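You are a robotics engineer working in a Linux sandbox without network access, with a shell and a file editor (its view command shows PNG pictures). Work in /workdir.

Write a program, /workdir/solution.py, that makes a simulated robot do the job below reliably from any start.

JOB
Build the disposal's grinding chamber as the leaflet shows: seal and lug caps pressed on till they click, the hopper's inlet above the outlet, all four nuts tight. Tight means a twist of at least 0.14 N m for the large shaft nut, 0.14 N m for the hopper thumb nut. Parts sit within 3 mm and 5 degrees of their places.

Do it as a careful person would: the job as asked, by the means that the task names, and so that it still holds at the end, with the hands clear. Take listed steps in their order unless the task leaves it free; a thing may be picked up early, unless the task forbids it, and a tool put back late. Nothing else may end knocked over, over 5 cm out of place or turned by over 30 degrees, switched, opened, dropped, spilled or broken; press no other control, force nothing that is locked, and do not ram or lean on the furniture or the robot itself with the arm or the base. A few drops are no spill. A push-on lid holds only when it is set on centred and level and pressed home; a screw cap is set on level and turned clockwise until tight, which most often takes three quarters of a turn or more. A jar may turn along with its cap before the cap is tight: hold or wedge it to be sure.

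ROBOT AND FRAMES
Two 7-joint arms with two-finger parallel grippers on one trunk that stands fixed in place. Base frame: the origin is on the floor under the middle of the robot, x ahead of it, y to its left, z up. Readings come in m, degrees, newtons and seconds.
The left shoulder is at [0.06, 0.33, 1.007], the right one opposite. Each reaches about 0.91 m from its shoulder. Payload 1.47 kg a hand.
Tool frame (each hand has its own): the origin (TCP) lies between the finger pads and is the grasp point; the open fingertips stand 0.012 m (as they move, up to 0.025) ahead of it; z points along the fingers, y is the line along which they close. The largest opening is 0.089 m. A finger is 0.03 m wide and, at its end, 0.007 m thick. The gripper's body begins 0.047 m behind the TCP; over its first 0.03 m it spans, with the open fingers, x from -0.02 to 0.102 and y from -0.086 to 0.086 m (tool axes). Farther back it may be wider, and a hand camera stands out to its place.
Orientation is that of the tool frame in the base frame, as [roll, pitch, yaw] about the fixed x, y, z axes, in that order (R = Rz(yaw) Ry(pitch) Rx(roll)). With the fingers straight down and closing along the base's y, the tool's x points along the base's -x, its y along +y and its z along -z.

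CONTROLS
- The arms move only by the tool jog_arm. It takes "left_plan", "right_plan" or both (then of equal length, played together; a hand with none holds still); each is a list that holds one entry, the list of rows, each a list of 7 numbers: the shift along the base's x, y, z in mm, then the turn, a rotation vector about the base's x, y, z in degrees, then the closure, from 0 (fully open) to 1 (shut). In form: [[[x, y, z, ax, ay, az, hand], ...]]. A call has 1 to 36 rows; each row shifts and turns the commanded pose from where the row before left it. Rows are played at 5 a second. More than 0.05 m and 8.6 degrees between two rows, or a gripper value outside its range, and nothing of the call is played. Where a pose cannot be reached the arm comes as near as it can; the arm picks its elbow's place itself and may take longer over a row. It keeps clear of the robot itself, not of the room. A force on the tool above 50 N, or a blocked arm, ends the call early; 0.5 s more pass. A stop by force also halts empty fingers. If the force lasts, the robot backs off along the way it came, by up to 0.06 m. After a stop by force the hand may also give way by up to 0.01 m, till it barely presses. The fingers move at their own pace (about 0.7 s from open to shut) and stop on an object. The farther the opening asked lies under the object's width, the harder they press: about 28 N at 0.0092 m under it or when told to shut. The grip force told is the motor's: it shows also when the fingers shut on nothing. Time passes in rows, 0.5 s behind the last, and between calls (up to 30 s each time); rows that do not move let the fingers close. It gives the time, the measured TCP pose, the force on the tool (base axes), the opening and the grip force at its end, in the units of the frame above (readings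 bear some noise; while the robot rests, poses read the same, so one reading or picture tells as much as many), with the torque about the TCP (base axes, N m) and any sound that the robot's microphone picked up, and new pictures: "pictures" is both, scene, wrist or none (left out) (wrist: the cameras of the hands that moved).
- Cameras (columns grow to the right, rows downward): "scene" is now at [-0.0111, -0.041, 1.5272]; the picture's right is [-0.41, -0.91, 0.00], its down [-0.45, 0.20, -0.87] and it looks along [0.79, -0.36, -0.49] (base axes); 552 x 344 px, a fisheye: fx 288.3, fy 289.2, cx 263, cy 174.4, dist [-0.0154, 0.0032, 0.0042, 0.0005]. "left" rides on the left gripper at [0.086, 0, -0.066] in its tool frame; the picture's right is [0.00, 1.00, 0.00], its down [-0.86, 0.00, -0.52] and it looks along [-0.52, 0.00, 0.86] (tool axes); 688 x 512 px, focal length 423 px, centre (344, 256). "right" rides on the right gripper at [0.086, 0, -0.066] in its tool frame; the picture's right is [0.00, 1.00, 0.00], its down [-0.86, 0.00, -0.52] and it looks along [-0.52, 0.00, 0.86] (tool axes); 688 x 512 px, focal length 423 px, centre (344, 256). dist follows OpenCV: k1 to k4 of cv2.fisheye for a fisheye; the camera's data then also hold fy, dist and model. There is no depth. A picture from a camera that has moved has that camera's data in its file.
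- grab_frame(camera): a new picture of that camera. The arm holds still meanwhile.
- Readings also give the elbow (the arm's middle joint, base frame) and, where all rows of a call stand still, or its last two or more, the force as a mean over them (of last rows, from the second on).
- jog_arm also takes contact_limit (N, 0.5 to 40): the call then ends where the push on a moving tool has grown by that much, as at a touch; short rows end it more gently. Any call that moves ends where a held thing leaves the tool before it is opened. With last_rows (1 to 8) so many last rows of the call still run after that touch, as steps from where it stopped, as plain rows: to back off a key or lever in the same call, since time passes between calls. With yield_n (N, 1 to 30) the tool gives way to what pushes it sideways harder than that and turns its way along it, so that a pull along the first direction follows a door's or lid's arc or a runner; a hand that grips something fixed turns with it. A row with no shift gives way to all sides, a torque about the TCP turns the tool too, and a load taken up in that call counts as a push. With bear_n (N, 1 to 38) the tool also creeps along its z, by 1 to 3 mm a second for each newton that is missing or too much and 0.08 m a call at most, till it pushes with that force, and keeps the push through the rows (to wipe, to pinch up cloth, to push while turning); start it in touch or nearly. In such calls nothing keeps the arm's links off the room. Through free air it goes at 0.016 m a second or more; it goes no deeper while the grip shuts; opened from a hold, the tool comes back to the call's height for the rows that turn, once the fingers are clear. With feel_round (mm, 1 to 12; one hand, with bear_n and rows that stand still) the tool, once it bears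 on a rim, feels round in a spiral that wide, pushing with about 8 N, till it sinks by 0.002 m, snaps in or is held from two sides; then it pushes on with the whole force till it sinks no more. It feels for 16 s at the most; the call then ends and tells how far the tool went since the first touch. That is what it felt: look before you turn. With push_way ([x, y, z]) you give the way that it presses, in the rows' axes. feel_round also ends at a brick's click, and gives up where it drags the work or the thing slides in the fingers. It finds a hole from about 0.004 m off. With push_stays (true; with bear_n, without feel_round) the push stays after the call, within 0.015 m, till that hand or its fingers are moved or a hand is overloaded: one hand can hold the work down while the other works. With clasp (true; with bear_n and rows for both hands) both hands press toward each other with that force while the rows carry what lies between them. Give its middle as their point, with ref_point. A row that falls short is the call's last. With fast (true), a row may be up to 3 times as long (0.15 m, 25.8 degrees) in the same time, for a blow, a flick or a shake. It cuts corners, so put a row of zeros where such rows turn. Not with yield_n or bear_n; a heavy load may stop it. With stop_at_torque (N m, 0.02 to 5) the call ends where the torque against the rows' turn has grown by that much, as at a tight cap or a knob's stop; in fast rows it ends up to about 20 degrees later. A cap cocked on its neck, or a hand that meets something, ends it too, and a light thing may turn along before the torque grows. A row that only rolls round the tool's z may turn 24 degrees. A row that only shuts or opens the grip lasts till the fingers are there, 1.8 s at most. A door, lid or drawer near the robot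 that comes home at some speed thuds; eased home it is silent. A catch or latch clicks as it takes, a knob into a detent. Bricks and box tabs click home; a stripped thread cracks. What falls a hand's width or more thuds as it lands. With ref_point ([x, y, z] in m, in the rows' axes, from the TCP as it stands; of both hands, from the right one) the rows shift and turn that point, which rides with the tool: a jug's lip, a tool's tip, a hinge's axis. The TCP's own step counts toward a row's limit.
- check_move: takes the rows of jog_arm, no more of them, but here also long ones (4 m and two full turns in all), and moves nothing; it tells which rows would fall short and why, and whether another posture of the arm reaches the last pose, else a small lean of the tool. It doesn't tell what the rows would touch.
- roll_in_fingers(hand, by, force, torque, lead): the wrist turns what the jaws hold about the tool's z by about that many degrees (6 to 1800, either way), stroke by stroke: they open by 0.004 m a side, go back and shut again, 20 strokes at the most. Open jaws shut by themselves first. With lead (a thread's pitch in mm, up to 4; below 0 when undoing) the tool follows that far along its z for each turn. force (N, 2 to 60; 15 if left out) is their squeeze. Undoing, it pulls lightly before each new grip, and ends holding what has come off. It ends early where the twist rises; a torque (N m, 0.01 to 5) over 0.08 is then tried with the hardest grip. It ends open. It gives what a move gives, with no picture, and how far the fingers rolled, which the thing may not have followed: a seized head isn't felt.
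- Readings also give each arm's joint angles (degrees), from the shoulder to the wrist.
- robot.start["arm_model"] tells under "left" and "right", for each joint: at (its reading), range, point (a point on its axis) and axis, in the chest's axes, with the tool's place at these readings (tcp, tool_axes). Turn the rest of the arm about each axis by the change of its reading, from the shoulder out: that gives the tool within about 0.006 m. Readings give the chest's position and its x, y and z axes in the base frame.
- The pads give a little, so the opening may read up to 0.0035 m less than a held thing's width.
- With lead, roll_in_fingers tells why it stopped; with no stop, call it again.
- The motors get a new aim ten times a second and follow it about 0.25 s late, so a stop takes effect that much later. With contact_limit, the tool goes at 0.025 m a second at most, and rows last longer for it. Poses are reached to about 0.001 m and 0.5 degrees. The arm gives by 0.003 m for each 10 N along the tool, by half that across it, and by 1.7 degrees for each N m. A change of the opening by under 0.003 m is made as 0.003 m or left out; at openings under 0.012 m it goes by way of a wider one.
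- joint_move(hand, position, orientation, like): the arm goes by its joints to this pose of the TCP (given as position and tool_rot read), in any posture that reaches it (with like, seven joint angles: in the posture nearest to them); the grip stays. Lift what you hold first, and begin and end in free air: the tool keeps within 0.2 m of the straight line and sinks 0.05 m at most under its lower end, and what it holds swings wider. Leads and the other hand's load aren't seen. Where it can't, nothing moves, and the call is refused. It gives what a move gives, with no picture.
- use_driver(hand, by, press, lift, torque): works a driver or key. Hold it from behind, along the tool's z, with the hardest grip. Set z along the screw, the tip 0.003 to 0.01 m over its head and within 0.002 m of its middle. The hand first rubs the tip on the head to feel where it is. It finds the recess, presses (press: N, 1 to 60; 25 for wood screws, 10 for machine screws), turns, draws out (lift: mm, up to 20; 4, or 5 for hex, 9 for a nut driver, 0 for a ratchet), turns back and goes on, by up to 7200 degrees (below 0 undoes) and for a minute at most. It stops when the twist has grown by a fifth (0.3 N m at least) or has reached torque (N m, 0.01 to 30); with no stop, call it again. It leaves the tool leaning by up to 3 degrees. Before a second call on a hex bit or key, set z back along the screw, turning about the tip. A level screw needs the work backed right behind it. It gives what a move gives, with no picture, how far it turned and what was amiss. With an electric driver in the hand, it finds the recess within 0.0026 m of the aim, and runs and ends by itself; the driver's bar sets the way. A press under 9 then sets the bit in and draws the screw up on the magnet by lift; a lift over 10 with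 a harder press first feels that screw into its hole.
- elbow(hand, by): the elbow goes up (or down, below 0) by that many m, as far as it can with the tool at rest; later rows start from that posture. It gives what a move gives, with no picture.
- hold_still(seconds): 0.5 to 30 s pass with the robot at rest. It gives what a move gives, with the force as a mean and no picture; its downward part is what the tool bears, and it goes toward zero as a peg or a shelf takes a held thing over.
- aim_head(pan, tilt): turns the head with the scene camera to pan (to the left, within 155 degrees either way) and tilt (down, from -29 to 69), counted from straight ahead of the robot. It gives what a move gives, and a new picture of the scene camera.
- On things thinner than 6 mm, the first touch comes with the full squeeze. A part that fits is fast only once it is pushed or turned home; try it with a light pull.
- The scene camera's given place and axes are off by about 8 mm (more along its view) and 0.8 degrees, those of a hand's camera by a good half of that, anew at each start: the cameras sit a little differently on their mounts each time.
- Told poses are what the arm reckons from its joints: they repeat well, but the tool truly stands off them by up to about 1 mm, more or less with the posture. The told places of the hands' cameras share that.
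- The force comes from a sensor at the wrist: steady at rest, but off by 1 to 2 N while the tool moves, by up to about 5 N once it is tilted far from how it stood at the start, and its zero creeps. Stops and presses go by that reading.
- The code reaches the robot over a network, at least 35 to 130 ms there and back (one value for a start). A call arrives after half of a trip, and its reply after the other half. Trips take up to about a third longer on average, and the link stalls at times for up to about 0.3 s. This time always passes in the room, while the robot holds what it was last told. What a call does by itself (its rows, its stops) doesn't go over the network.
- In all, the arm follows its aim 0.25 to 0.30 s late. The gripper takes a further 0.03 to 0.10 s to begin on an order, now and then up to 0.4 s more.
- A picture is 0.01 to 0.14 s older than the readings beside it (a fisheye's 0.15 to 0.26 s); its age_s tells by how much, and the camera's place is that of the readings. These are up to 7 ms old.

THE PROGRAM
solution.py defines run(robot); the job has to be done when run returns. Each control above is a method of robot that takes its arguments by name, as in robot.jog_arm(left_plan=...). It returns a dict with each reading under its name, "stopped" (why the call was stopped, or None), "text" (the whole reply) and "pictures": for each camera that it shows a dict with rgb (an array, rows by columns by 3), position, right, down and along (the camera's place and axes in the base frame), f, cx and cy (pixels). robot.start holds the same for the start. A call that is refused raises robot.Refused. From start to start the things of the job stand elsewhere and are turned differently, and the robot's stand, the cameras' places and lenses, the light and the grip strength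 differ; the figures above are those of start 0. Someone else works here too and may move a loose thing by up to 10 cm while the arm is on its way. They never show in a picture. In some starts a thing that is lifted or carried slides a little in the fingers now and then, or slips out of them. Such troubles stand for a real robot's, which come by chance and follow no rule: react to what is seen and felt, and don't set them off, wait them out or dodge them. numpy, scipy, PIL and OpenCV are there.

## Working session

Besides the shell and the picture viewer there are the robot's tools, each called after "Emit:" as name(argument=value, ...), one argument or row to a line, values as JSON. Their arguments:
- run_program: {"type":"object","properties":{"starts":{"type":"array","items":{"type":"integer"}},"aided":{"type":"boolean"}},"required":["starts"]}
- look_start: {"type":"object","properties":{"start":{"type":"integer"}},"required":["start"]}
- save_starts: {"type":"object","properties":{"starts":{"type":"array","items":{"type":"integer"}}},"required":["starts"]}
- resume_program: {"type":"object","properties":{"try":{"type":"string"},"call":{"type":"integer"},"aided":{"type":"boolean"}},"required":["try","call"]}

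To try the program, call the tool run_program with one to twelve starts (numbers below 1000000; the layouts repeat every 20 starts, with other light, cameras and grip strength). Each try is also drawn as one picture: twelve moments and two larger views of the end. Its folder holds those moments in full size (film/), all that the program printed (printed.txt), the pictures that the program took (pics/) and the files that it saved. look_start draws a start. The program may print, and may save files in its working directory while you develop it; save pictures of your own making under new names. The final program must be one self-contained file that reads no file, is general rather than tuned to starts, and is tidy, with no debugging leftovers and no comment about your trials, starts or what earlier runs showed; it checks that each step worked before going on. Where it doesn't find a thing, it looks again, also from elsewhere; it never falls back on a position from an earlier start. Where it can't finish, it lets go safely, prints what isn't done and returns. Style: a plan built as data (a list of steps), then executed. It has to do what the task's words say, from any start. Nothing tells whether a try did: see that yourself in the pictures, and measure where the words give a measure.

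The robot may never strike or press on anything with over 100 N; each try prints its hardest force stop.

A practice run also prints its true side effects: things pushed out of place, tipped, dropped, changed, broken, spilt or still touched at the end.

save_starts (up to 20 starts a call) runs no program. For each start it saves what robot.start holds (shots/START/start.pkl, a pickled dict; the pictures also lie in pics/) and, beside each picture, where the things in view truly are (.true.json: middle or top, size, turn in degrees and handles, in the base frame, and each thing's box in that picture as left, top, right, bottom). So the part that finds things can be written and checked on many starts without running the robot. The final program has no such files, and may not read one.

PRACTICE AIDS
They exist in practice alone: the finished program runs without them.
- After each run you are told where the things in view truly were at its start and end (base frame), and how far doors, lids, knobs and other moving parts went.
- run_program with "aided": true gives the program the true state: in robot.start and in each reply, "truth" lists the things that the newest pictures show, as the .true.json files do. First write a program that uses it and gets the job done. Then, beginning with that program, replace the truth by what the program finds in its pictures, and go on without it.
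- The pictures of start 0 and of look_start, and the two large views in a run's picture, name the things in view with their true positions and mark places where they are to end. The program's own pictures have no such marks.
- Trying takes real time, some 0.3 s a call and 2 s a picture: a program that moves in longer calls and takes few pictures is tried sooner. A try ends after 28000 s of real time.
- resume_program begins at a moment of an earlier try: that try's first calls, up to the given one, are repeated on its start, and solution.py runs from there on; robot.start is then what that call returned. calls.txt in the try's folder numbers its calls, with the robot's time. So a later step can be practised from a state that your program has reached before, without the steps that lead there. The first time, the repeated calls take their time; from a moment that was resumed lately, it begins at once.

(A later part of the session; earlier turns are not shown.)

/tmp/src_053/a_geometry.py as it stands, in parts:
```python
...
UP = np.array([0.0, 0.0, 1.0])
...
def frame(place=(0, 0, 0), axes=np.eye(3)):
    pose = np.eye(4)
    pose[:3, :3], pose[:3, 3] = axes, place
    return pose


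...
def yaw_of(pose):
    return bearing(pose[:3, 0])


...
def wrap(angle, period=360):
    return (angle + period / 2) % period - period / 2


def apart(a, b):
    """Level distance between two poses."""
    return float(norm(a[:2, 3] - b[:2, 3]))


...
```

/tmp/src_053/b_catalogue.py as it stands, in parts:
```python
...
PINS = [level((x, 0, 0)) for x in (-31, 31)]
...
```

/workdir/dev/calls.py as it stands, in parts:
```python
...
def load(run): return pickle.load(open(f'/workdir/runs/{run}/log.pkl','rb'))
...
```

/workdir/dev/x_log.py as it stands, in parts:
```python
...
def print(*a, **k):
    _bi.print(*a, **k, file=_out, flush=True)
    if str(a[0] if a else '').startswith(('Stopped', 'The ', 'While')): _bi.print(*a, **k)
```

```bash
cd /workdir/dev; python3 calls.py 053_start214 411 470 | cut -c1-150; grep -n "^LUG\|^CAP\|^PINS" -A3 ../src/b_catalogue.py | head -30
```

```text
412 714 jog_a r 2 [ 0.   0.  35.1  0.   0.   0. ]  -> [555.9 -55.3 984.3] az10 w22.7 F [-0.2  0.5 -0.7] M0.01 
413 717 joint r    -> [596.  -96.4 984.8] az100 w22.7 F [ 0.   0.2 -1.3] M0.02 
416 723 joint r    -> [556.7 -53.2 983.9] az6 w22.7 F [-0.4  0.  -0.5] M0.01 
417 724 jog_a r 1 [0. 0. 0. 0. 0. 0.]  -> [556.7 -53.4 983.9] az6 w26.9 F [-0.5  0.  -0.7] M0.01 
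418 725 jog_a r 2 [ -0.2   0.2 -37.6  -0.   -0.    0.2]  -> [556.5 -53.  945.8] az7 w26.9 F [-0.2  0.  -1. ] M0.03 
419 728 jog_a r 12 [  0.   -0.2 -34.5   0.1  -0.1  -0.3] {'contact_limit': 4.0} -> [556.3 -52.9 910.7] az6 w26.9 F [-0.3  0.2 -0.6] M0.01 
420 729 jog_a r 1 [0. 0. 0. 0. 0. 0.]  -> [556.1 -52.8 911.9] az6 w16.8 F [-0.2  0.2 -0.5] M0.01 
422 731 jog_a r 1 [-0. -0.  0.  0. -0.  2.]  -> [556.2 -52.8 911.8] az8 w16.8 F [-0.1  0.1 -0.7] M0.00 
423 732 jog_a r 1 [0. 0. 0. 0. 0. 0.]  -> [556.2 -52.8 911.8] az8 w24.9 F [-0.4  0.2 -1.1] M0.01 
424 734 jog_a r 6 [ 0.  0. 30.  0.  0.  0.]  -> [556.3 -53.2 941.4] az8 w24.9 F [-0.3  0.4 -0.9] M0.01 
425 735 jog_a r 2 [ 0.   0.  42.1  0.   0.   0. ]  -> [556.8 -53.8 983.2] az8 w24.9 F [-0.3  0.6 -0.7] M0.01 
426 738 joint r    -> [595.7 -96.3 985.3] az100 w24.9 F [ 0.   0.2 -1.2] M0.02 
429 744 joint r    -> [618.8 -46.1 984. ] az10 w24.9 F [-0.3  0.  -0.8] M0.02 
430 745 jog_a r 1 [0. 0. 0. 0. 0. 0.]  -> [618.8 -46.  984.1] az10 w24.9 F [-0.2  0.  -0.8] M0.02 
431 746 jog_a r 2 [ -0.1   0.4 -28.1  -0.2  -0.1  -0.2]  -> [618.  -44.8 955.7] az10 w24.9 F [-0.2  0.4 -0.3] M0.02 
432 749 jog_a r 12 [  0.7  -0.8 -34.7  -0.1   0.3   0.2] {'contact_limit': 4.0} -> [619.9 -46.3 920.9] az10 w24.9 F [-0.4  0.1 -0.6] M0.02 
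433 750 jog_a r 1 [0. 0. 0. 0. 0. 0.]  -> [619.7 -46.1 921.2] az10 w14.8 F [-0.4  0.7 -0.2] M0.01 
435 752 jog_a r 3 [-0.3  2.5  0.  -0.   0.   4.5]  -> [619.3 -44.6 920.9] az14 w14.8 F [-0.2 -0.3 -0.7] M0.02 
436 753 jog_a r 1 [0. 0. 0. 0. 0. 0.]  -> [619.3 -44.6 921. ] az15 w22.7 F [-0.3 -0.2 -0.6] M0.02 
437 755 jog_a r 6 [ 0.  0. 30.  0.  0.  0.]  -> [619.4 -44.  950.9] az15 w22.7 F [-0.6  0.3 -0.9] M0.01 
438 756 jog_a r 2 [ 0.   0.  32.8  0.   0.   0. ]  -> [619.6 -43.9 983.9] az15 w22.7 F [-0.4  0.  -0.6] M0.02 
439 759 joint r    -> [596.1 -96.1 985.9] az100 w22.7 F [-0.4  0.1 -1. ] M-0.01 
442 764 joint r    -> [617.5 -43.9 984. ] az6 w22.7 F [-0.3  0.1 -0.7] M0.01 
443 765 jog_a r 1 [0. 0. 0. 0. 0. 0.]  -> [617.4 -44.  984. ] az6 w26.9 F [-0.5  0.1 -0.6] M0.01 
444 766 jog_a r 2 [  0.    0.3 -37.4   0.1   0.2  -0.2]  -> [617.5 -43.4 946.8] az5 w26.9 F [-0.4  0.2 -0.7] M0.01 
445 769 jog_a r 12 [ -0.1  -0.3 -35.2  -0.2  -0.2   0.3] {'contact_limit': 4.0} -> [617.7 -44.  911.8] az6 w26.9 F [ 0.2  0.4 -0.7] M0.01 
446 770 jog_a r 1 [0. 0. 0. 0. 0. 0.]  -> [617.6 -43.9 911.7] az6 w16.8 F [ 0.1  0.5 -0.7] M0.00 
448 772 jog_a r 1 [ 0.   0.   0.  -0.   0.   2.7]  -> [617.6 -43.6 911.7] az8 w16.8 F [ 0.   0.3 -0.3] M0.02 
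449 773 jog_a r 1 [0. 0. 0. 0. 0. 0.]  -> [617.5 -43.6 911.7] az8 w24.9 F [ 0.1  0.3 -0.6] M0.02 
450 775 jog_a r 6 [ 0.  0. 30.  0.  0.  0.]  -> [617.6 -43.7 941.7] az8 w24.9 F [-0.7  0.  -0.6] M0.00 
451 776 jog_a r 2 [ 0.  0. 42.  0.  0.  0.]  -> [617.6 -43.5 983.3] az8 w24.9 F [-0.3  0.4 -0.9] M0.01 
452 779 joint r    -> [595.2 -96.3 985.8] az100 w24.9 F [-0.3 -0.1 -1.1] M0.00 
455 784 joint r    -> [617.5 -42.  984.2] az13 w24.9 F [-0.3  0.6 -1.2] M0.02 
456 785 jog_a r 1 [0. 0. 0. 0. 0. 0.]  -> [617.8 -42.9 983.8] az13 w24.9 F [-0.2  0.6 -0.5] M0.02 
457 786 jog_a r 2 [ -0.2   0.4 -37.5   0.    0.   -0.1]  -> [617.  -42.3 946.6] az13 w24.9 F [-0.5  0.3 -0.5] M0.02 
458 789 jog_a r 12 [  0.6  -0.2 -35.3  -0.1  -0.1  -0.1] {'contact_limit': 4.0} -> [617.2 -41.9 911.1] az13 w24.9 F [-0.2  0.2 -0.5] M0.02 
459 790 jog_a r 1 [0. 0. 0. 0. 0. 0.]  -> [617.  -41.9 911.8] az13 w16.8 F [-0.5  0.6 -0.5] M0.02 
461 792 jog_a r 1 [ 0.  0.  0.  0.  0. -2.]  -> [617.2 -42.2 911.7] az11 w16.8 F [-0.2  0.5 -1. ] M0.02 
462 793 jog_a r 1 [0. 0. 0. 0. 0. 0.]  -> [617.2 -42.1 911.6] az11 w24.9 F [-0.3  0.3 -1. ] M0.02 
463 795 jog_a r 6 [ 0.  0. 30.  0.  0.  0.]  -> [617.7 -42.1 941.9] az11 w24.9 F [-0.3  0.2 -0.7] M0.01 
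464 796 jog_a r 2 [ 0.   0.  41.5  0.   0.   0. ]  -> [617.3 -42.6 982.4] az11 w24.9 F [ 0.   0.2 -1.1] M0.02 
465 799 joint r    -> [595.5 -96.3 985.8] az100 w24.9 F [-0.4  0.4 -1.1] M-0.01 
468 805 joint r    -> [556.7 -55.9 984. ] az10 w24.9 F [-0.4  0.5 -0.6] M0.01 
469 806 jog_a r 1 [0. 0. 0. 0. 0. 0.]  -> [556.7 -55.9 983.9] az10 w24.9 F [-0.4  0.3 -0.8] M0.01 
470 807 jog_a r 2 [  0.1  -0.4 -27.8   0.2   0.   -0.1]  -> [556.9 -56.7 955.9] az10 w24.9 F [-0.3  0.5 -0.4] M0.02 
58:PINS = [level((x, 0, 0)) for x in (-31, 31)]
59-FLANGE = 121.0                  # the motor's origin is the top of its flange, this far above the table
60-TRAY_FLOOR = 4.0
61-STICKS = 12.0
--
109:LUG = Kind("swivel lug", Shape(Round(8.5, 0, 9, 4, show="tbsl"), mark(4.5, 9), Slab(mirrored([(6.2, 5.8), (15.3, 4.15)]), 0, 9, joined=True)),
110-           period=360, face=(5, 7.5, 9), grip=Grip(16.8, 1.5, lean=15, step=180))
111:CAP = Kind("lug cap", Shape(Round(7.45, 0, 9.15), Round(6.5, 9.15, 10, show="t")), hue=22, face=(1, 6, 10), grip=Grip(14.8, 1.5, lean=0))
112-RING = Kind("grind ring", Shape(Round(54, 0, 36, 50.35, show="tbshl")), face=(51.5, 53, 36),
113-            grip=Grip(5.5, 24.5, offset=51.2, slack=11, lean=15))
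114-GASKET = Kind("body gasket", Shape(Round(63.7, 1.4, 8.1, 54.65, show="tbshl"), Round(63, 0, 1.4, 55.5, show="")), hue=6, face=(57, 62, 8),
```

```bash
cd /workdir/dev; cat > t31.py <<'E'
from calls import *
for run in sorted(glob.glob('/workdir/runs/0[345]*')):
    if run.split('/')[-1][:3] not in('038','044','053'): continue
    try: L=load(run.split('/')[-1])
    except Exception: continue
    st={e['step']:e for e in L if e['name']=='step'}
    if 13 not in st: continue
    E=[e for e in L if st[12]['n']<e['n']<=st[13]['n'] and 'reply' in e]
    G=[e for e in E if 'state' in e and 'true_up' in e['state']['where']]
    S=[(e['n'],e['state']['things']) for e in G[1:]]+[(st[13]['n'],st[13]['saved']['things'])]
    get=lambda T,n:[p for k,p,_,_ in T if k==n]
    for g,(n,T),(n2,T2) in zip(G,S,S[1:]):
        # T = estimates from picture g (after which a twiddle is made), T2 = from the next
        H=[e for e in E if g['n']+2<e['n']<n and e['name']=='hold_still']
        if len(H)<2: continue
        h='right';o=H[0]['reply'];P=1000*np.array(o[h+'_position']);W=get(T,'flywheel')[0];W2=get(T2,'flywheel')[0]
        k=int(np.argmin([apart(l,frame(P)) for l in get(T,'swivel lug')]));l=get(T,'swivel lug')[k];l2=get(T2,'swivel lug')[k]
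        pin=min((W@p for p in PINS),key=lambda p:apart(p,l));rad=(pin[:3,3]-W[:3,3])/31;tan=np.cross(UP,rad)
        turn=[e for e in E if e['n']>H[0]['n'] and e['name']=='jog_arm'][0];ask=np.sum(turn['args']['right_plan'][0],0)[5]
        other=get(T,'swivel lug')[1-k],get(T2,'swivel lug')[1-k]
        print(run[-8:],'lug' if P[2]<916 else 'cap',k,'tool-pin tan %.1f rad %.1f'%((P-pin[:3,3])@tan,(P-pin[:3,3])@rad),'lug-pin tan %.1f rad %.1f'%((l[:3,3]-pin[:3,3])@tan,(l[:3,3]-pin[:3,3])@rad),'| ask %.1f wheel %.1f lug %.1f other %.1f'%(ask,wrap(yaw_of(W2)-yaw_of(W)),wrap(yaw_of(l2)-yaw_of(l)),wrap(yaw_of(other[1])-yaw_of(other[0]))),'z %.1f'%P[2],'F',o[h+'_finger_force'])
E
python3 t31.py; grep -n "class Grip" -A22 ../src/b_catalogue.py
```

```text
start104 cap 1 tool-pin tan -0.3 rad 0.0 lug-pin tan 0.2 rad 0.6 | ask -2.7 wheel -2.7 lug -2.6 other -0.5 z 919.9 F 28.0
start109 lug 1 tool-pin tan 0.3 rad -0.7 lug-pin tan 0.4 rad -0.3 | ask 5.5 wheel 0.3 lug 9.7 other 0.8 z 911.0 F 27.6
start109 lug 0 tool-pin tan -0.6 rad -0.2 lug-pin tan -0.4 rad 0.2 | ask -2.5 wheel -0.5 lug -3.7 other -1.3 z 910.1 F 28.4
start109 lug 1 tool-pin tan 0.5 rad 0.5 lug-pin tan 0.1 rad 0.6 | ask -2.9 wheel 0.5 lug 2.3 other -0.0 z 910.8 F 27.9
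start109 lug 1 tool-pin tan 0.4 rad 0.5 lug-pin tan 0.5 rad 0.1 | ask -5.2 wheel 0.4 lug -7.2 other -0.6 z 911.8 F 28.4
start112 cap 1 tool-pin tan -0.7 rad 0.2 lug-pin tan 0.4 rad 0.6 | ask 2.3 wheel -0.7 lug -1.2 other -0.8 z 918.9 F 28.1
start112 cap 1 tool-pin tan -0.3 rad 0.3 lug-pin tan -0.3 rad 0.4 | ask 3.0 wheel 1.7 lug 1.3 other 1.7 z 919.0 F 27.8
start116 cap 0 tool-pin tan -0.2 rad 0.5 lug-pin tan -0.2 rad -0.1 | ask 2.5 wheel 2.7 lug 2.3 other 2.2 z 920.3 F 27.6
start117 lug 1 tool-pin tan 0.2 rad -0.3 lug-pin tan -0.1 rad 0.7 | ask 2.7 wheel 0.6 lug 5.6 other 0.8 z 911.0 F 27.7
start117 lug 1 tool-pin tan 0.2 rad 1.3 lug-pin tan 0.2 rad 0.4 | ask -2.9 wheel 0.5 lug -4.5 other 0.5 z 910.6 F 27.6
start120 lug 1 tool-pin tan 0.2 rad 0.7 lug-pin tan 0.1 rad -0.1 | ask -3.0 wheel 0.1 lug -2.6 other 0.4 z 910.4 F 27.3
start122 lug 1 tool-pin tan -0.0 rad -0.5 lug-pin tan 0.1 rad -0.3 | ask 2.7 wheel -0.0 lug 4.3 other -0.1 z 911.4 F 27.8
start126 cap 1 tool-pin tan -0.5 rad -0.1 lug-pin tan 0.3 rad 0.0 | ask 5.3 wheel 5.2 lug 6.1 other 2.1 z 920.0 F 27.9
start126 lug 0 tool-pin tan 0.3 rad -0.6 lug-pin tan 0.1 rad -0.4 | ask 2.6 wheel -0.0 lug 5.7 other 2.2 z 911.2 F 28.0
start126 lug 0 tool-pin tan 0.3 rad -0.4 lug-pin tan 0.2 rad -0.3 | ask -3.1 wheel 0.0 lug -8.3 other 0.7 z 910.1 F 27.6
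start126 lug 0 tool-pin tan 0.1 rad -0.8 lug-pin tan 0.0 rad -0.4 | ask 5.2 wheel -0.3 lug 8.0 other -1.8 z 911.0 F 27.9
start126 lug 0 tool-pin tan -0.4 rad -0.4 lug-pin tan -0.3 rad -0.9 | ask -2.9 wheel -0.5 lug 0.0 other -1.0 z 910.2 F 27.9
start126 lug 0 tool-pin tan -0.3 rad -0.9 lug-pin tan -0.5 rad -0.9 | ask -2.8 wheel -0.1 lug -1.3 other -0.1 z 910.3 F 27.5
start126 lug 1 tool-pin tan 0.6 rad -0.2 lug-pin tan 0.2 rad 0.1 | ask -5.9 wheel 0.4 lug -6.6 other 0.3 z 909.5 F 28.0
start139 lug 1 tool-pin tan -0.6 rad 1.0 lug-pin tan -0.1 rad 0.7 | ask -2.9 wheel -0.4 lug -7.1 other -0.4 z 910.5 F 26.8
start139 lug 1 tool-pin tan -0.1 rad 0.1 lug-pin tan -0.3 rad 0.5 | ask 4.2 wheel -0.0 lug 4.4 other -0.0 z 911.9 F 26.3
start141 lug 0 tool-pin tan -0.1 rad 0.2 lug-pin tan -0.2 rad 0.3 | ask -2.4 wheel 0.0 lug -0.7 other -0.1 z 911.1 F 28.2
start200 lug 1 tool-pin tan 0.2 rad 1.3 lug-pin tan 0.1 rad 0.6 | ask -1.6 wheel 0.2 lug -1.6 other 0.5 z 910.8 F 27.5
start201 lug 0 tool-pin tan -0.5 rad 0.5 lug-pin tan 0.2 rad -0.1 | ask -1.4 wheel -0.8 lug -1.3 other -0.9 z 911.8 F 27.5
start202 lug 1 tool-pin tan -0.5 rad 0.4 lug-pin tan 0.1 rad 0.6 | ask -2.3 wheel -0.8 lug -6.6 other -0.7 z 911.5 F 28.3
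start202 lug 1 tool-pin tan -0.5 rad 0.2 lug-pin tan -0.4 rad 0.2 | ask 1.7 wheel 0.0 lug 1.2 other 0.0 z 911.5 F 28.2
start206 cap 1 tool-pin tan -0.5 rad -0.3 lug-pin tan 0.3 rad -0.1 | ask 3.8 wheel 2.9 lug 2.3 other 3.0 z 921.1 F 28.1
start209 cap 0 tool-pin tan 0.2 rad 0.2 lug-pin tan -0.4 rad -0.2 | ask -2.8 wheel -0.1 lug 0.3 other 0.3 z 920.9 F 27.8
start209 cap 0 tool-pin tan -1.0 rad 0.3 lug-pin tan 0.0 rad -0.2 | ask -2.8 wheel -2.2 lug -2.1 other -1.9 z 921.7 F 28.1
start214 lug 1 tool-pin tan -0.8 rad 0.3 lug-pin tan -0.4 rad -0.0 | ask 2.0 wheel -3.8 lug 7.5 other -6.3 z 911.9 F 28.0
start214 cap 0 tool-pin tan -0.9 rad 1.2 lug-pin tan 0.4 rad -0.1 | ask 4.5 wheel 3.4 lug 2.8 other 3.0 z 921.2 F 27.8
start214 lug 0 tool-pin tan -0.2 rad 0.1 lug-pin tan 0.1 rad -0.1 | ask 2.7 wheel 1.2 lug 7.8 other 1.1 z 911.7 F 28.0
start214 lug 0 tool-pin tan 1.2 rad -0.4 lug-pin tan 0.6 rad -0.0 | ask -2.0 wheel 4.2 lug -3.1 other 3.8 z 911.8 F 27.8
start214 cap 1 tool-pin tan 0.5 rad 0.3 lug-pin tan -0.4 rad 0.2 | ask -4.2 wheel -4.5 lug -4.5 other -2.3 z 921.3 F 27.9
start214 lug 1 tool-pin tan -0.4 rad 0.9 lug-pin tan -0.2 rad 0.3 | ask -4.5 wheel -3.1 lug -4.8 other -5.3 z 912.2 F 27.7
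start214 cap 0 tool-pin tan -0.3 rad 0.8 lug-pin tan 0.6 rad -0.3 | ask 3.3 wheel 3.8 lug 2.7 other 3.2 z 920.3 F 28.7
start214 lug 0 tool-pin tan 0.4 rad 0.0 lug-pin tan 0.3 rad -0.3 | ask 2.9 wheel 2.7 lug 3.6 other -0.6 z 910.7 F 27.7
start214 cap 1 tool-pin tan 0.6 rad 1.4 lug-pin tan -0.3 rad 0.3 | ask -3.2 wheel -3.4 lug 0.5 other -3.0 z 920.3 F 28.2
start214 lug 0 tool-pin tan 0.1 rad -0.9 lug-pin tan -0.1 rad -0.5 | ask 2.4 wheel 3.1 lug 4.0 other -1.1 z 911.7 F 27.9
start214 cap 1 tool-pin tan 0.2 rad 0.0 lug-pin tan -0.5 rad 0.2 | ask -2.9 wheel -4.1 lug -6.6 other -3.7 z 920.5 F 28.1
start214 lug 0 tool-pin tan -0.3 rad 0.7 lug-pin tan -0.3 rad -0.3 | ask 2.3 wheel 0.7 lug 5.4 other 2.2 z 911.6 F 28.1
5:class Grip:
6-    """How a kind of part is held."""
7-    width: float                # opening of the fingers on it
8-    tips: float                 # height of the fingertips over its underside
9-    offset: float = 0.0         # from its axis to the wall that is pinched; 0 to hold it across
10-    slack: float = 10.0         # how much wider the fingers open around it
11-    squeeze: float = 15.0       # how far under its width they are told to shut
12-    lean: float = 25.0          # the most that the tool may lean
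13-    step: float = 15.0          # the azimuths at which it can be held are multiples of this
14-    soft: bool = False          # whether it squashes in the fingers
15-
16-    @property
17-    def wide(self):
18-        return self.width + self.slack
19-
20-
21-@dataclass(eq=False)
22-class Kind:
23-    name: str
24-    shape: Shape
25-    period: float = 0.0         # the turn after which it looks the same; 0 if it is round
26-    hue: float | None = None    # None if it is grey or black
27-    face: tuple = (0, 0, 0)     # inner radius, outer radius and height of a face that shows its colour
```

```bash
cd /workdir; cat src/a_geometry.py src/b_catalogue.py
```

```text
"""Builds the grinding chamber of a waste disposal as its leaflet shows.

Every part is known by its shape and found by fitting that shape's edges to the hand cameras' pictures.
Lengths are in mm, angles in degrees, and poses are 4x4 matrices in the base frame.
"""
import re
from copy import copy
from dataclasses import dataclass, replace
from functools import lru_cache

import cv2
import numpy as np
from scipy.spatial.transform import Rotation

inv, norm = np.linalg.inv, np.linalg.norm
UP = np.array([0.0, 0.0, 1.0])


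class Trouble(Exception):
    """Something did not go as intended."""


class Refusal(Trouble):
    """The robot refused a call, and nothing moved."""


# ---------------------------------------------------------------- geometry

def spin(vector):
    return Rotation.from_rotvec(vector, degrees=True).as_matrix()


def unspin(matrix):
    return Rotation.from_matrix(matrix).as_rotvec(degrees=True)


def frame(place=(0, 0, 0), axes=np.eye(3)):
    pose = np.eye(4)
    pose[:3, :3], pose[:3, 3] = axes, place
    return pose


def level(place=(0, 0, 0), yaw=0.0):
    return frame(place, spin(yaw * UP))


def shifted(pose, by):
    return frame(pose[:3, 3] + by, pose[:3, :3])


def apply(pose, points):
    return points @ pose[:3, :3].T + pose[:3, 3]


def heading(angle):
    angle = np.radians(angle)
    return np.stack([np.cos(angle), np.sin(angle), 0 * angle], -1)


def bearing(vector):
    return float(np.degrees(np.arctan2(vector[1], vector[0])))


def yaw_of(pose):
    return bearing(pose[:3, 0])


def tilt_of(pose):
    return float(np.degrees(np.arccos(np.clip(pose[2, 2], -1, 1))))


def wrap(angle, period=360):
    return (angle + period / 2) % period - period / 2


def apart(a, b):
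    """Level distance between two poses."""
    return float(norm(a[:2, 3] - b[:2, 3]))


def attitude(azimuth, lean=0.0):
    """Axes of a tool that points down, its camera toward the azimuth and its fingers leaning that way."""
    return spin(azimuth * UP) @ spin([0, -lean, 0]) @ np.diag([1.0, -1.0, -1.0])


class Round:
    """A tube. `show` lists its edges that can be seen: top, bottom, sides, the hole's top and its low end."""

    def __init__(self, radius, low, high, hole=0.0, at=np.eye(4), show="tbsh", rough=False):
        self.radius, self.low, self.high, self.hole = radius, low, high, hole
        self.at, self.back, self.show, self.rough = at, inv(at), show, rough

    def edges(self, eye):
        for mark, radius, z in (("t", self.radius, self.high), ("b", self.radius, self.low),
                                ("h", self.hole, self.high), ("l", self.hole, self.low)):
            if mark in self.show and radius:
                angles = np.linspace(0, 360, int(12 + 1.8 * radius), endpoint=False)
                yield radius * heading(angles) + z * UP, heading(angles + 90)
        if "s" in self.show:
            half = np.degrees(np.arccos(min(1.0, self.radius / norm(eye[:2]))))
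            heights = np.linspace(self.low, self.high, 7 + int((self.high - self.low) / 4))[1:-1, None] * UP
            for side in (-half, half):
                yield self.radius * heading(bearing(eye) + side) + heights, np.tile(UP, (len(heights), 1))

    def hides(self, points, eye, skin=0.2):
        rays = eye - points
        ends = np.clip((np.array([[self.low + skin], [self.high - skin]]) - points[:, 2]) / (rays[:, 2] + 1e-9), 0, 1)
        first, last = ends.min(0), ends.max(0)
        start, way = points[:, :2], rays[:, :2]
        nearest = np.clip(-(start * way).sum(1) / ((way * way).sum(1) + 1e-9), first, last)
        off = [norm(start + way * t[:, None], axis=1) for t in (nearest, first, last)]
        return (last > first) & (off[0] < self.radius - skin) & (np.maximum(off[1], off[2]) > self.hole + skin)

    def gap(self, points):
        off = norm(points[:, :2], axis=1)
        across = np.maximum(off - self.radius, self.hole - off) if self.hole else off - self.radius
        return np.maximum(across, np.maximum(self.low - points[:, 2], points[:, 2] - self.high))

    def skin(self):
        ring = self.radius * heading(np.linspace(0, 360, int(8 + self.radius / 2), endpoint=False))
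        return np.concatenate([ring + z * UP for z in np.linspace(self.low, self.high, 3 + int((self.high - self.low) / 40))])


class Slab:
    """A prism over a convex, counterclockwise outline. `show` lists its top and bottom edges that can be seen.

    If it is `joined` to another solid, the side that closes the outline shows no edge.
    """

    def __init__(self, outline, low, high, at=np.eye(4), show="tb", rough=False, joined=False):
        self.joined, self.corners = joined, np.c_[np.array(outline, float), np.zeros(len(outline))]
        self.low, self.high, self.at, self.back, self.show, self.rough = low, high, at, inv(at), show, rough
        self.sides = np.roll(self.corners, -1, 0) - self.corners
        outward = np.cross(self.sides, UP) / norm(self.sides, axis=1)[:, None]
        self.normals = np.r_[outward, [UP, -UP]]
        self.offsets = np.r_[(outward * self.corners).sum(1), high, -low]

    def rim(self, spacing):
        counts = np.ceil(norm(self.sides, axis=1) / spacing).astype(int)
        counts[-1] *= not self.joined
        shares = np.concatenate([(np.arange(n) + 0.5) / n for n in counts if n])[:, None]
        sides = np.repeat(self.sides, counts, 0)
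        return np.repeat(self.corners, counts, 0) + shares * sides, sides / norm(sides, axis=1)[:, None]

    def edges(self, eye):
        points, ways = self.rim(np.sqrt(norm(self.sides, axis=1).max()) / 2)
        for mark, z in (("t", self.high), ("b", self.low)):
            if mark in self.show:
                yield points + z * UP, ways

    def hides(self, points, eye, skin=0.2):
        slopes = (eye - points) @ self.normals.T + 1e-9
        crossings = (self.offsets - skin - points @ self.normals.T) / slopes
        return np.where(slopes < 0, crossings, 0).max(1) < np.where(slopes > 0, crossings, 1).min(1).clip(None, 1)

    def gap(self, points):
        return (points @ self.normals.T - self.offsets).max(1)

    def skin(self):
        rim = np.r_[self.corners, self.rim(3 + norm(self.sides, axis=1).max() / 15)[0]]
        return np.concatenate([rim + z * UP for z in np.linspace(self.low, self.high, int(2 + (self.high - self.low) / 15))])


def box(xs, ys, zs, **more):
    (x0, x1), (y0, y1) = sorted(xs), sorted(ys)
    return Slab([(x0, y0), (x1, y0), (x1, y1), (x0, y1)], *sorted(zs), **more)


def mirrored(half):
    """The outline that has these corners, given outward along x, on either side of the x axis."""
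    return [(x, -y) for x, y in half] + half[::-1]


class Shape:
    """A rigid set of solids."""

    def __init__(self, *solids):
        self.solids = solids
        self.skin = np.concatenate([apply(s.at, s.skin()) for s in solids])
        self.radius, self.size = norm(self.skin[:, :2], axis=1).max(), norm(self.skin, axis=1).max()
        self.low, self.high = self.skin[:, 2].min(), self.skin[:, 2].max()

    def placed(self, pose):
        """Its solids, moved to a pose."""
        for solid in map(copy, self.solids):
            solid.at = pose @ solid.at
            solid.back = inv(solid.at)
            yield solid

    def edges(self, eye, rough):
        """Points and directions of the edges that face the eye; the rough ones only serve to find the shape."""
        found = [(apply(s.at, points), ways @ s.at[:3, :3].T) for s in self.solids if rough or not s.rough
                 for points, ways in s.edges(apply(s.back, eye))]
        points, ways = (np.concatenate(column) for column in zip(*found))
        open_ = ~self.hides(points, eye)
        return points[open_], ways[open_]

    def hides(self, points, eye):
        return np.any([s.hides(apply(s.back, points), apply(s.back, eye)) for s in self.solids], 0)

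    def gap(self, points):
        return np.min([s.gap(apply(s.back, points)) for s in self.solids], 0)


# ---------------------------------------------------------------- the things of the job

@dataclass(eq=False)
class Grip:
    """How a kind of part is held."""
    width: float                # opening of the fingers on it
    tips: float                 # height of the fingertips over its underside
    offset: float = 0.0         # from its axis to the wall that is pinched; 0 to hold it across
    slack: float = 10.0         # how much wider the fingers open around it
    squeeze: float = 15.0       # how far under its width they are told to shut
    lean: float = 25.0          # the most that the tool may lean
    step: float = 15.0          # the azimuths at which it can be held are multiples of this
    soft: bool = False          # whether it squashes in the fingers

    @property
    def wide(self):
        return self.width + self.slack


@dataclass(eq=False)
class Kind:
    name: str
    shape: Shape
    period: float = 0.0         # the turn after which it looks the same; 0 if it is round
    hue: float | None = None    # None if it is grey or black
    face: tuple = (0, 0, 0)     # inner radius, outer radius and height of a face that shows its colour
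    likes: tuple = (0,)         # turns after which it looks nearly the same
    grip: Grip | None = None
    quarters: int = 0           # the quarter turns by which it has tumbled
    handicap: float = 0.0       # by how much it has to match better than a rival

    @property
    def big(self):
        return self.shape.radius > 40


@dataclass(eq=False)
class Thing:
    kind: Kind
    pose: np.ndarray
    score: float = 0.0          # the share of its edges in view that the pictures show
    support: float = 0.0        # how many more of them they show than chance would

    @property
    def shape(self):
        return self.kind.shape

    @property
    def place(self):
        return self.pose[:3, 3]

    def gap(self, points):
        return self.shape.gap(apply(inv(self.pose), points))


STUDS = [level(92 * heading(angle), angle) for angle in (90, 210, 330)]
PINS = [level((x, 0, 0)) for x in (-31, 31)]
FLANGE = 121.0                  # the motor's origin is the top of its flange, this far above the table
TRAY_FLOOR = 4.0
STICKS = 12.0
FINGER = 15.0                   # half of a finger's width


def ears(low, high, root):
    return [Slab(mirrored([root, (95.8, 10.5), (102.8, 4.8)]), low, high, level(yaw=yaw_of(stud)), joined=True)
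            for stud in STUDS]


def pipe(radius, height, start, end):
    return Round(radius, start, end, at=frame(height * UP, spin([90, 0, 0])), show="ts", rough=True)


def mark(radius, height, at=np.eye(4)):
    """A circle that is drawn on a face."""
    return Round(radius, height - 0.01, height, radius, at, show="t")


TRAY = [box((-125, 125), (-165, 165), (0, TRAY_FLOOR), show=""),
        *[box((121 * s, 124 * s), (-155, 155), (0, 11), show="t") for s in (-1, 1)],
        *[box((-115, 115), (160.5 * s, 163.5 * s), (0, 11), show="t") for s in (-1, 1)]]
RACK = np.array([-35.5, -90.0, STICKS])     # the middle of the two sticks on the hopper's tray


MOTOR = Kind("motor", Shape(
    Round(69.05, -5.8, 0, show="tb"), Round(49.17, 0, 3.55, 44.06, show="tbhl"),
    Round(8.7, 0, 8.8), Round(6.2, 8.8, 19, show="s"), Round(6.2, 19, 39, show=""),
    Round(4, 39, 49.2, show="s"), Round(3, 49.2, 50.1, show="t"),
    *ears(-5.8, 0, (66.7, 17.5)),
    *[solid for stud in STUDS for solid in (
        Round(8.9, 0, 8, at=stud), Round(2.85, 8, 25.3, at=stud, show="s"), Round(2.1, 25.3, 26.1, at=stud, show="t"))],
    Round(64.4, -32.2, -5.8, show="b", rough=True), Round(63.3, -103.5, -32.2, show="bs", rough=True), pipe(14.3, -18, 60, 87.5),
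    box((-100, 100), (-100, 100), (-FLANGE, -103.5), show="t", rough=True)), period=360, likes=(0, 120, 240))
PARTS_TRAY = Kind("parts tray", Shape(*TRAY), period=180)
HOPPER_TRAY = Kind("hopper tray", Shape(*TRAY, *[
    box((-65, 65), (y - 2.8, y + 2.8), (TRAY_FLOOR - STICKS, 0), at=level(RACK), show="") for y in (-35, 35)]), period=180)

SEAL = Kind("shaft seal", Shape(Round(17.9, 0, 8.8, 9.6, show="tbshl"), mark(15.6, 8.8), mark(12.9, 8.8)), hue=135, face=(10, 17.5, 9),
            grip=Grip(36, 1.5, squeeze=4, lean=0, soft=True))
SPACER = Kind("shaft spacer", Shape(Round(13, 0, 10, 6.8, show="tbshl")), hue=218, face=(8, 12, 10),
              grip=Grip(25.5, 1.5, lean=15))
FLYWHEEL = Kind("flywheel", Shape(
    Round(47, 0, 4), Round(14, 4, 20, 6.75, show="tbs"),
    *[solid for pin in PINS for solid in (Round(3.45, 4, 13, at=pin), Round(2.5, 13, 19, at=pin, show="ts"))],
    *[mark(2.6, 4, level(39 * heading(side + angle))) for side in (90, 270) for angle in range(-40, 41, 20)]),
    period=180, face=(16, 44, 4), grip=Grip(26.4, 5.5, lean=40))
SHAFT_NUT = Kind("shaft nut", Shape(Round(12.3, 0, 12.1, 4.25, show="th"), Round(12.8, 3, 11.2, 5, show="bs")),
                 hue=42, face=(6, 12, 12), grip=Grip(26, 3, lean=0))
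LUG = Kind("swivel lug", Shape(Round(8.5, 0, 9, 4, show="tbsl"), mark(4.5, 9), Slab(mirrored([(6.2, 5.8), (15.3, 4.15)]), 0, 9, joined=True)),
           period=360, face=(5, 7.5, 9), grip=Grip(16.8, 1.5, lean=15, step=180))
CAP = Kind("lug cap", Shape(Round(7.45, 0, 9.15), Round(6.5, 9.15, 10, show="t")), hue=22, face=(1, 6, 10), grip=Grip(14.8, 1.5, lean=0))
RING = Kind("grind ring", Shape(Round(54, 0, 36, 50.35, show="tbshl")), face=(51.5, 53, 36),
            grip=Grip(5.5, 24.5, offset=51.2, slack=11, lean=15))
GASKET = Kind("body gasket", Shape(Round(63.7, 1.4, 8.1, 54.65, show="tbshl"), Round(63, 0, 1.4, 55.5, show="")), hue=6, face=(57, 62, 8),
              grip=Grip(10.7, 1.5, offset=58.5, lean=0))
HOPPER = Kind("hopper", Shape(
    Round(68, 0, 5, 55, show="tbs"), Round(58.5, 5, 60, 55, show="tbs"),
    *[Round(58.5 - 4 * k, 60 + 5.75 * (k - 1), 60 + 5.75 * k, 37.8, show="") for k in (1, 2, 3, 4)],
    Round(42.5, 83, 105, 37.8), *ears(0, 5, (65.6, 17.7)),
    *[mark(4.35, 5, stud) for stud in STUDS], pipe(10.4, 45.7, 58, 85.3)),
    period=360, face=(39, 41.5, 105), likes=(0, 120, 240), grip=Grip(83.5, 89, slack=5.5))
THUMB_NUT = Kind("thumb nut", Shape(Round(10.4, 0, 12, 3.35, show="th"), Round(10.9, 3, 11.2, 5, show="bs"), mark(6.5, 12)),
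                 face=(4.5, 9.5, 12), grip=Grip(22, 3, lean=0))


def postures(kind, *solids, handicap=0.0):
    """The ways in which a small round part may rest after a fall: upright, on its rim and upside down.

    The solids are the part as it looks from any side. A plain underside, which matches the top as well, gets a handicap.
    """
    def tumbled(quarters, middle):
        return Shape(*Shape(*solids).placed(frame(middle * UP, spin([90 * quarters, 0, 0])) @ frame(-height / 2 * UP)))

    radius, height = kind.grip.width / 2, kind.shape.high
    on_rim = replace(kind, shape=tumbled(1, radius), period=360, likes=(0, 180), face=(0, 3, 2 * radius),
                     grip=Grip(height, 8.5, step=180), quarters=1)
    return [kind, on_rim, replace(kind, shape=tumbled(2, height / 2), quarters=2, handicap=handicap)]


POSTURES = {kinds[0].name: kinds for kinds in (
    postures(SEAL, *SEAL.shape.solids, handicap=0.22),
    postures(SPACER, *SPACER.shape.solids)[:2],
    postures(SHAFT_NUT, Round(10.3, 0, 2.8, 4, show="bsl"), Round(12.8, 2.8, 11.2, 5, show="tbs"), Round(12.3, 11.2, 12.1, 4.25, show="th")),
    postures(CAP, Round(7.35, 0, 9.3, 3.3, show="tbsl"), Round(6.6, 9.3, 10, show="t")),
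    postures(THUMB_NUT, Round(8.85, 0, 2.8, 3.05, show="bsl"), Round(10.9, 2.8, 11.2, 5, show="tbs"), Round(10.4, 11.2, 12, 3.35, show="th"), mark(6.5, 12)))}


def fingertips(opening):
    """How far the fingertips stand ahead of the TCP."""
    return float(np.sqrt(52 ** 2 - (opening - 20) ** 2 / 4) - 27)


@lru_cache(None)
def hand_kind(opening, whole=False):
    tip, half = fingertips(opening), opening / 2
    fingers = [solid for s in (-1, 1) for solid in (
        box((-FINGER, FINGER), (s * half, s * (half + 7)), (tip - 17, tip)),
        box((-FINGER, FINGER), (s * half, s * (half + 13)), (tip - 45, tip - 17)),
        box((-FINGER, FINGER), (s * half, s * (half + 26)), (tip - 58, tip - 45)),
        box((-FINGER, FINGER), (s * half, s * max(64, half + 42)), (-75, tip - 58)))]
    body = [box((-20, 26), (-52, 52), (-110, -47)), Round(42, -300, -110),
            box((-57, -20), (-22, 22), (-122, -78)), box((72, 104), (-17, 17), (-100, -60))]
    return Kind("hand", Shape(*fingers, *(body if whole else [])))
```

```bash
cd /workdir; cat src/c_vision.py; cat dev/build.py; cat dev/mock.py | head -60
```

```text
# ---------------------------------------------------------------- vision

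WIDE = (5, 4, 3, 2, 1.5, 1, 1)  # pixels within which a fit looks for edges, round by round, if it starts from a poor guess


class View:
    """A picture, with the camera's pose corrected by the error of its mount."""

    def __init__(self, picture, mount=np.eye(4), hand=None):
        axes = Rotation.from_matrix(np.array([picture[name] for name in ("right", "down", "along")]).T).as_matrix()
        self.told, self.mount, self.hand = frame(1000 * np.array(picture["position"]), axes), mount, hand
        self.focal = np.array([picture["f"], picture.get("fy", picture["f"])])
        self.centre = np.array([picture["cx"], picture["cy"]]) - 0.5
        self.fisheye = picture.get("dist")
        self.rgb = np.asarray(picture["rgb"], np.float32)
        self.image = cv2.GaussianBlur(np.log(self.rgb + 25), (0, 0), 0.7)

    @property
    def pose(self):
        return self.told @ self.mount

    @property
    def eye(self):
        return self.pose[:3, 3]

    def project(self, points):
        seen = apply(inv(self.pose), points)
        flat = seen[..., :2] / np.maximum(seen[..., 2:], 1.0)
        if self.fisheye is not None:
            off = norm(flat, axis=-1, keepdims=True) + 1e-9
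            angle = np.arctan(off)
            flat = flat / off * angle * np.polyval([*self.fisheye[::-1], 1], angle ** 2)
        return flat * self.focal + self.centre

    def within(self, pixels, border=4):
        return ((pixels > border) & (pixels < np.array(self.rgb.shape[1::-1]) - 1 - border)).all(-1)

    def shows(self, points, others):
        """Which of the points lie in the picture and behind nothing."""
        shown = self.within(self.project(points))
        for thing in [*others, *([self.hand] if self.hand else [])]:
            back = inv(thing.pose)
            if shown.any():
                shown[shown] = ~thing.shape.hides(apply(back, points[shown]), apply(back, self.eye))
        return shown

    def sample(self, image, pixels, how=cv2.INTER_LINEAR):
        return cv2.remap(image, pixels.astype(np.float32), None, how, borderMode=cv2.BORDER_REPLICATE)

    def colours(self, grid):
        """Hue, saturation and brightness at a grid of points, with the picture's colour cast taken out."""
        some = self.rgb[::4, ::4] + 5
        white = 255 * np.median(some / some.mean(2, keepdims=True), (0, 1))
        return cv2.split(cv2.cvtColor(self.sample(self.rgb, self.project(grid)) / white, cv2.COLOR_RGB2HSV))

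    def nearest_edges(self, points, ways, width):
        """For each point of an edge: the edge's normal in the picture, the pixel where it shows, and how clearly."""
        pixels = self.project(points)
        along = self.project(points + 0.1 * ways) - pixels
        along /= norm(along, axis=1)[:, None] + 1e-12
        normals = along[:, ::-1] * [-1, 1]
        steps = np.arange(-np.ceil(2.5 * width) - 1.5, np.ceil(2.5 * width) + 1.6, 0.5)
        lines = pixels[:, None] + normals[:, None] * steps[:, None]
        profile = sum(self.sample(self.image, lines + side * along[:, None], cv2.INTER_CUBIC) for side in (-1, 0, 1)) / 3
        slope = norm(profile[:, 2:] - profile[:, :-2], axis=2) / np.sqrt(3)
        before, here, after, steps = slope[:, :-2], slope[:, 1:-1], slope[:, 2:], steps[2:-2]
        clear = ((here >= before) & (here > after)) * here ** 2 / (here ** 2 + 0.02 ** 2)
        best = np.arange(len(points)), (clear * here ** 0.3 * np.exp(-0.5 * (steps / (1.3 * width)) ** 2)).argmax(1)
        fine = 0.25 * (before[best] - after[best]) / (before[best] - 2 * here[best] + after[best] - 1e-9)
        return normals, pixels + normals * (steps[best[1]] + fine.clip(-0.5, 0.5))[:, None], clear[best]

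    def edge_map(self, grid):
        """Edges on a level grid of points, as vectors of twice their direction, at most 1 long."""
        pixels = self.project(grid)
        spacing = norm(pixels[len(grid) // 2, len(grid) // 2] - pixels[len(grid) // 2, len(grid) // 2 - 1])
        image = self.sample(cv2.GaussianBlur(self.image, (0, 0), 0.3 + 0.35 * spacing), pixels)
        dx, dy = (cv2.Sobel(image, -1, *order, scale=1 / 8) for order in ((0, 1), (1, 0)))
        doubled = np.stack([(dy * dy - dx * dx).mean(2), -2 * (dx * dy).mean(2)], -1)
        doubled *= (self.within(pixels) / (norm(doubled, axis=2) + 0.025 ** 2))[..., None].astype(np.float32)
        return doubled


def fit(kind, pose, views, slack, others=(), widths=(3, 2, 1.5, 1, 1), joint=None, mount_slack=0.0, rough=False):
    """Moves a shape until its edges lie on those of the pictures, and tells how well they do.

    `slack` is the expected error of the pose along and about the axes of the frame `joint`, or else the base's;
    `mount_slack` is that of the camera's mount, which is corrected in the views.
    """
    spread = np.r_[slack, np.zeros(6) + mount_slack] + 1e-4
    joint, total = frame(pose[:3, 3]) if joint is None else joint, np.zeros(12)
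    axes, pivot = joint[:3, :3], joint[:3, 3]
    for width in widths:
        slopes, misses, weights, count = [], [], [], 0
        for view in views:
            points, ways = kind.shape.edges(apply(inv(pose), view.eye), rough)
            points, ways = apply(pose, points), ways @ pose[:3, :3].T
            shown = view.shows(points, others)
            count += len(points)
            if shown.any():
                points, camera = points[shown], view.pose[:3, :3]
                normals, found, clear = view.nearest_edges(points, ways[shown], width)
                pixels = view.project(points)
                push = np.stack([((view.project(points + 0.01 * e) - pixels) * normals).sum(1) * 100 for e in np.eye(3)], 1)
                slopes.append(np.c_[push @ axes, np.radians(np.cross(points - pivot, push) @ axes),
                                    -push @ camera, -np.radians(np.cross(points - view.eye, push) @ camera)])
                misses.append(((pixels - found) * normals).sum(1))
                weights.append(clear)
        if not slopes:
            return Thing(kind, pose)
        slopes, misses, weights = np.concatenate(slopes), np.concatenate(misses), np.concatenate(weights)
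        step = np.zeros(12)
        for _ in range(5):
            trust = slopes.T * weights / (1 + ((misses + slopes @ step) / (0.6 * width)) ** 2) / max(1, width) ** 2
            step = -np.linalg.solve(trust @ slopes + np.diag(spread ** -2), trust @ misses + total * spread ** -2)
        total += step
        pose = frame(pivot + axes @ step[:3], spin(axes @ step[3:6])) @ frame(-pivot) @ pose
        pivot = pivot + axes @ step[:3]
        for view in views:
            view.mount = view.mount @ frame(step[6:9], spin(step[9:]))
    matched = float(weights @ (abs(misses + slopes @ step) < 1))
    return Thing(kind, pose, matched / max(len(misses), 0.2 * count), matched - 0.3 * len(misses))


def search(kind, view, centre, reach, yaws=None):
    """The likeliest poses of an upright thing within `reach` of a point, at that point's height."""
    shape = kind.shape
    cell = float(np.clip(norm(view.eye - centre) / view.focal[0] * (1 + shape.radius / 100), 0.7, 4))
    if yaws is None:
        yaws = np.arange(0, kind.period, np.degrees(2 * cell / shape.radius)) if kind.period else [0.0]
    half, pad = int(reach / cell) + 1, int(shape.radius / cell) + 2
    line = np.arange(-half - pad, half + pad + 1) * cell
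    grid = np.stack(np.meshgrid(line, line, [0.0], indexing="ij"), -1)[:, :, 0] + centre
    edges_at = lru_cache(None)(lambda height: np.moveaxis(view.edge_map(grid + height * UP), 2, 0).copy())
    size = 2 * half + 1
    best, best_yaw = np.full((size, size), -1, np.float32), np.zeros((size, size))
    for yaw in yaws:
        pose = level(centre, yaw)
        points, ways = shape.edges(eye := apply(inv(pose), view.eye), True)
        chosen = np.flatnonzero(abs(ways[:, 2]) < 0.9)
        ways = ways - ways[:, 2:] * eye / eye[2]            # as they appear on a level plane
        ways /= norm(ways, axis=1)[:, None] + 1e-9
        chosen = chosen[np.linspace(0, len(chosen) - 1, min(len(chosen), 160)).astype(int)]
        total = np.zeros((size, size), np.float32)
        for point, way in zip(points[chosen] @ pose[:3, :3].T, ways[chosen] @ pose[:3, :3].T):
            i, j = np.round(point[:2] / cell).astype(int) + pad
            window = edges_at(round(point[2]))[:, i:i + size, j:j + size]
            total += window[0] * np.float32(way[0] ** 2 - way[1] ** 2) + window[1] * np.float32(2 * way[0] * way[1])
        better = total / len(chosen) > best
        best[better], best_yaw[better] = total[better] / len(chosen), yaw
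    poses, room = [], int(min(shape.radius, 12, reach / 3) / cell)
    for _ in range(3 if kind.big else 14):
        i, j = np.unravel_index(best.argmax(), best.shape)
        if best[i, j] > 0.05:
            poses.append(level(grid[i + pad, j + pad], best_yaw[i, j]))
        best[max(0, i - room):i + room + 1, max(0, j - room):j + room + 1] = -1
    return poses

import sys,glob
src=''.join(open(f).read() for f in sorted(glob.glob('/workdir/src/[a-z]_*.py')))
if len(sys.argv)==1: src=''.join(l for l in src.splitlines(True) if not l.rstrip().endswith('# dbg'))
for f in sys.argv[1:]: src+='\n'+open(f).read()
compile(src,'solution.py','exec')
open('/workdir/solution.py','w').write(src.rstrip()+'\n')
"""kinematic dry run of the whole plan with perfect vision"""
import lib
from lib import *
from lay import things
NAMES={'compact disposal motor':MOTOR,'shaft spacer':SPACER,'flywheel':FLYWHEEL,'swivel lug':LUG,'grind ring':RING,'body gasket':GASKET,'hopper':HOPPER,'shaft seal':SEAL,'large shaft nut':SHAFT_NUT,'lug cap':CAP,'hopper thumb nut':THUMB_NUT}
OFF={MOTOR:(0,1.5),HOPPER:(0,8.4),LUG:(3.5,0)}
def world(s):
    out=[]
    for n,L in things(s).items():
        for t in L:
            if n in NAMES:
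                k=NAMES[n];z=861 if k is MOTOR else t['foot_top_z'][0]*1000
                out.append(Thing(k,level((t['centre'][0]*1000,t['centre'][1]*1000,z),t['yaw'])@level(-np.r_[OFF.get(k,(0,0)),0])))
    seal=[t for t in out if t.kind is SEAL][0];gas=[t for t in out if t.kind is GASKET][0]
    out+=[Thing(PARTS_TRAY,seal.pose@level((85,117,-4))),Thing(HOPPER_TRAY,gas.pose@level(-RACK))]
    return out
class Robot:
    class Refused(Exception): pass
    def __init__(s,n):
        s.start=pickle.load(open(f'/workdir/shots/{n}/start.pkl','rb'));s.o=dict(s.start);s.calls=0;s.b=None;s.worst=(99,'')
    def house(s,arm,Q):
        _,_,ax,pv=arm.forward(Q);H=pv[:,3]-190*ax[:,3];y=np.where(H[:,2]>1100,H[:,1],0);i=y.argmin();s.ey=min(getattr(s,'ey',0),y[i])
        if y[i]<-float(os.environ.get('H',999)) and len(Q)>1: P('\n  HOUSE',H[i].round(),i,Q[0].round(),Q[-1].round(),arm.forward(Q[[0,-1]])[1].round().tolist(),end='')
    def put(s,h,T,like=None):
        arm=s.b.arms[h=='right'];q,ok=arm.solve(T)
        if not ok[0] and abs(q[0,6])<ROLL_LIMIT-1: print('   UNREACHABLE',h,T[:3,3],q[0].round())
        if like is not None: q=np.array([like])
        if h=='right': s.house(arm,q)
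        s.o=dict(s.o);s.o[h+'_position']=T[:3,3]/1000;s.o[h+'_tool_rot']=Rotation.from_matrix(T[:3,:3]).as_euler('xyz',degrees=True);s.o[h+'_joint angles']=q[0];s.o['text']='heard: snap';s.calls+=1;s.o['stopped']=None;return s.o
    def joint_move(s,hand,position,orientation,like):
        arm=s.b.arms[hand=='right'];q0=arm.reading('joint angles');R,p,_,_=arm.forward(q0+np.linspace(0,1,25)[:,None]*(np.array(like)-q0));Ts=np.array([frame(b,a) for a,b in zip(R,p)])
        if hand=='right': s.house(arm,q0+np.linspace(0,1,25)[:,None]*(np.array(like)-q0));s.ups=getattr(s,'ups',0)+(like[1]==0)
        if s.b.motor:
            g=s.b.clearance(hand_kind(round(arm.opening),True).shape,Ts,s.b.things(arm.load),60).min()
            if arm.load: g=min(g,s.b.clearance(arm.load.shape,Ts@arm.hold,s.b.things(arm.load),60).min())
            if g<20: print('   LOW SWING',hand,round(g),Ts[0,:3,3].round(),Ts[-1,:3,3].round())
        return s.put(hand,frame(np.array(position)*1000,Rotation.from_euler('xyz',orientation,degrees=True).as_matrix()),like)
    def jog_arm(s,left_plan=None,right_plan=None,**k):
        h='left' if left_plan else 'right';rows=(left_plan or right_plan)[0];arm=s.b.arms[h=='right'];T=arm.pose;assert len(rows)<=36;Ts=[]
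        for r in rows: T=frame(T[:3,3]+r[:3],spin(r[3:6])@T[:3,:3]);Ts.append(T)
        if s.b.motor and 'contact_limit' not in k and norm(rows[0][:3])>13:
            g=s.b.clearance(hand_kind(round(arm.opening),True).shape,Ts[1:] or Ts,s.b.things(arm.load),60).min()
            if arm.load: g=min(g,s.b.clearance(arm.load.shape,np.array(Ts)@arm.hold,s.b.things(arm.load),60).min())
            if g<2: print('   CLOSE GLIDE',h,round(g),Ts[0][:3,3],T[:3,3])
        s.put(h,T);w=(1-rows[-1][6])*89
        near=[t for t in s.b.loose if apart(t.pose,T)<t.kind.grip.offset+15 and T[2,3]<t.place[2]+t.shape.high+22+10*('stop_at_torque' in k)]
        s.o[h+'_opening']=max([w]+[t.kind.grip.width for t in near[:1]])/1000
        s.o[h+'_moment']=[0,0,.25*(rows[0][5]==-3)]
        if 'stop_at_torque' in k: s.o['stopped']='torque'
        if 'contact_limit' in k and arm.load and rows[0][2]<-1 and s.b.cur.blind and apart(arm.load.pose,s.b.motor.pose)<100: s.put(h,shifted(T,(3+s.b.cur.rests-1-s.b.cur.drop)*UP))
        if 'contact_limit' in k and abs(rows[0][2])<.1: s.o['stopped']='touch'
        return s.o
    def hold_still(s,seconds): s.calls+=1;return s.o
class Dry(Builder):
    def track(s,*a): return True
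    def spot(s,*a): return True
    def examine(s,t,*a): return t
    def gauge(s,*a): pass
    def relocate(s,t,arm=None): s.overlook(arm,t.place,330)
    def locate(s,arm,step): s.part.pose=s.seat(step);return True
```

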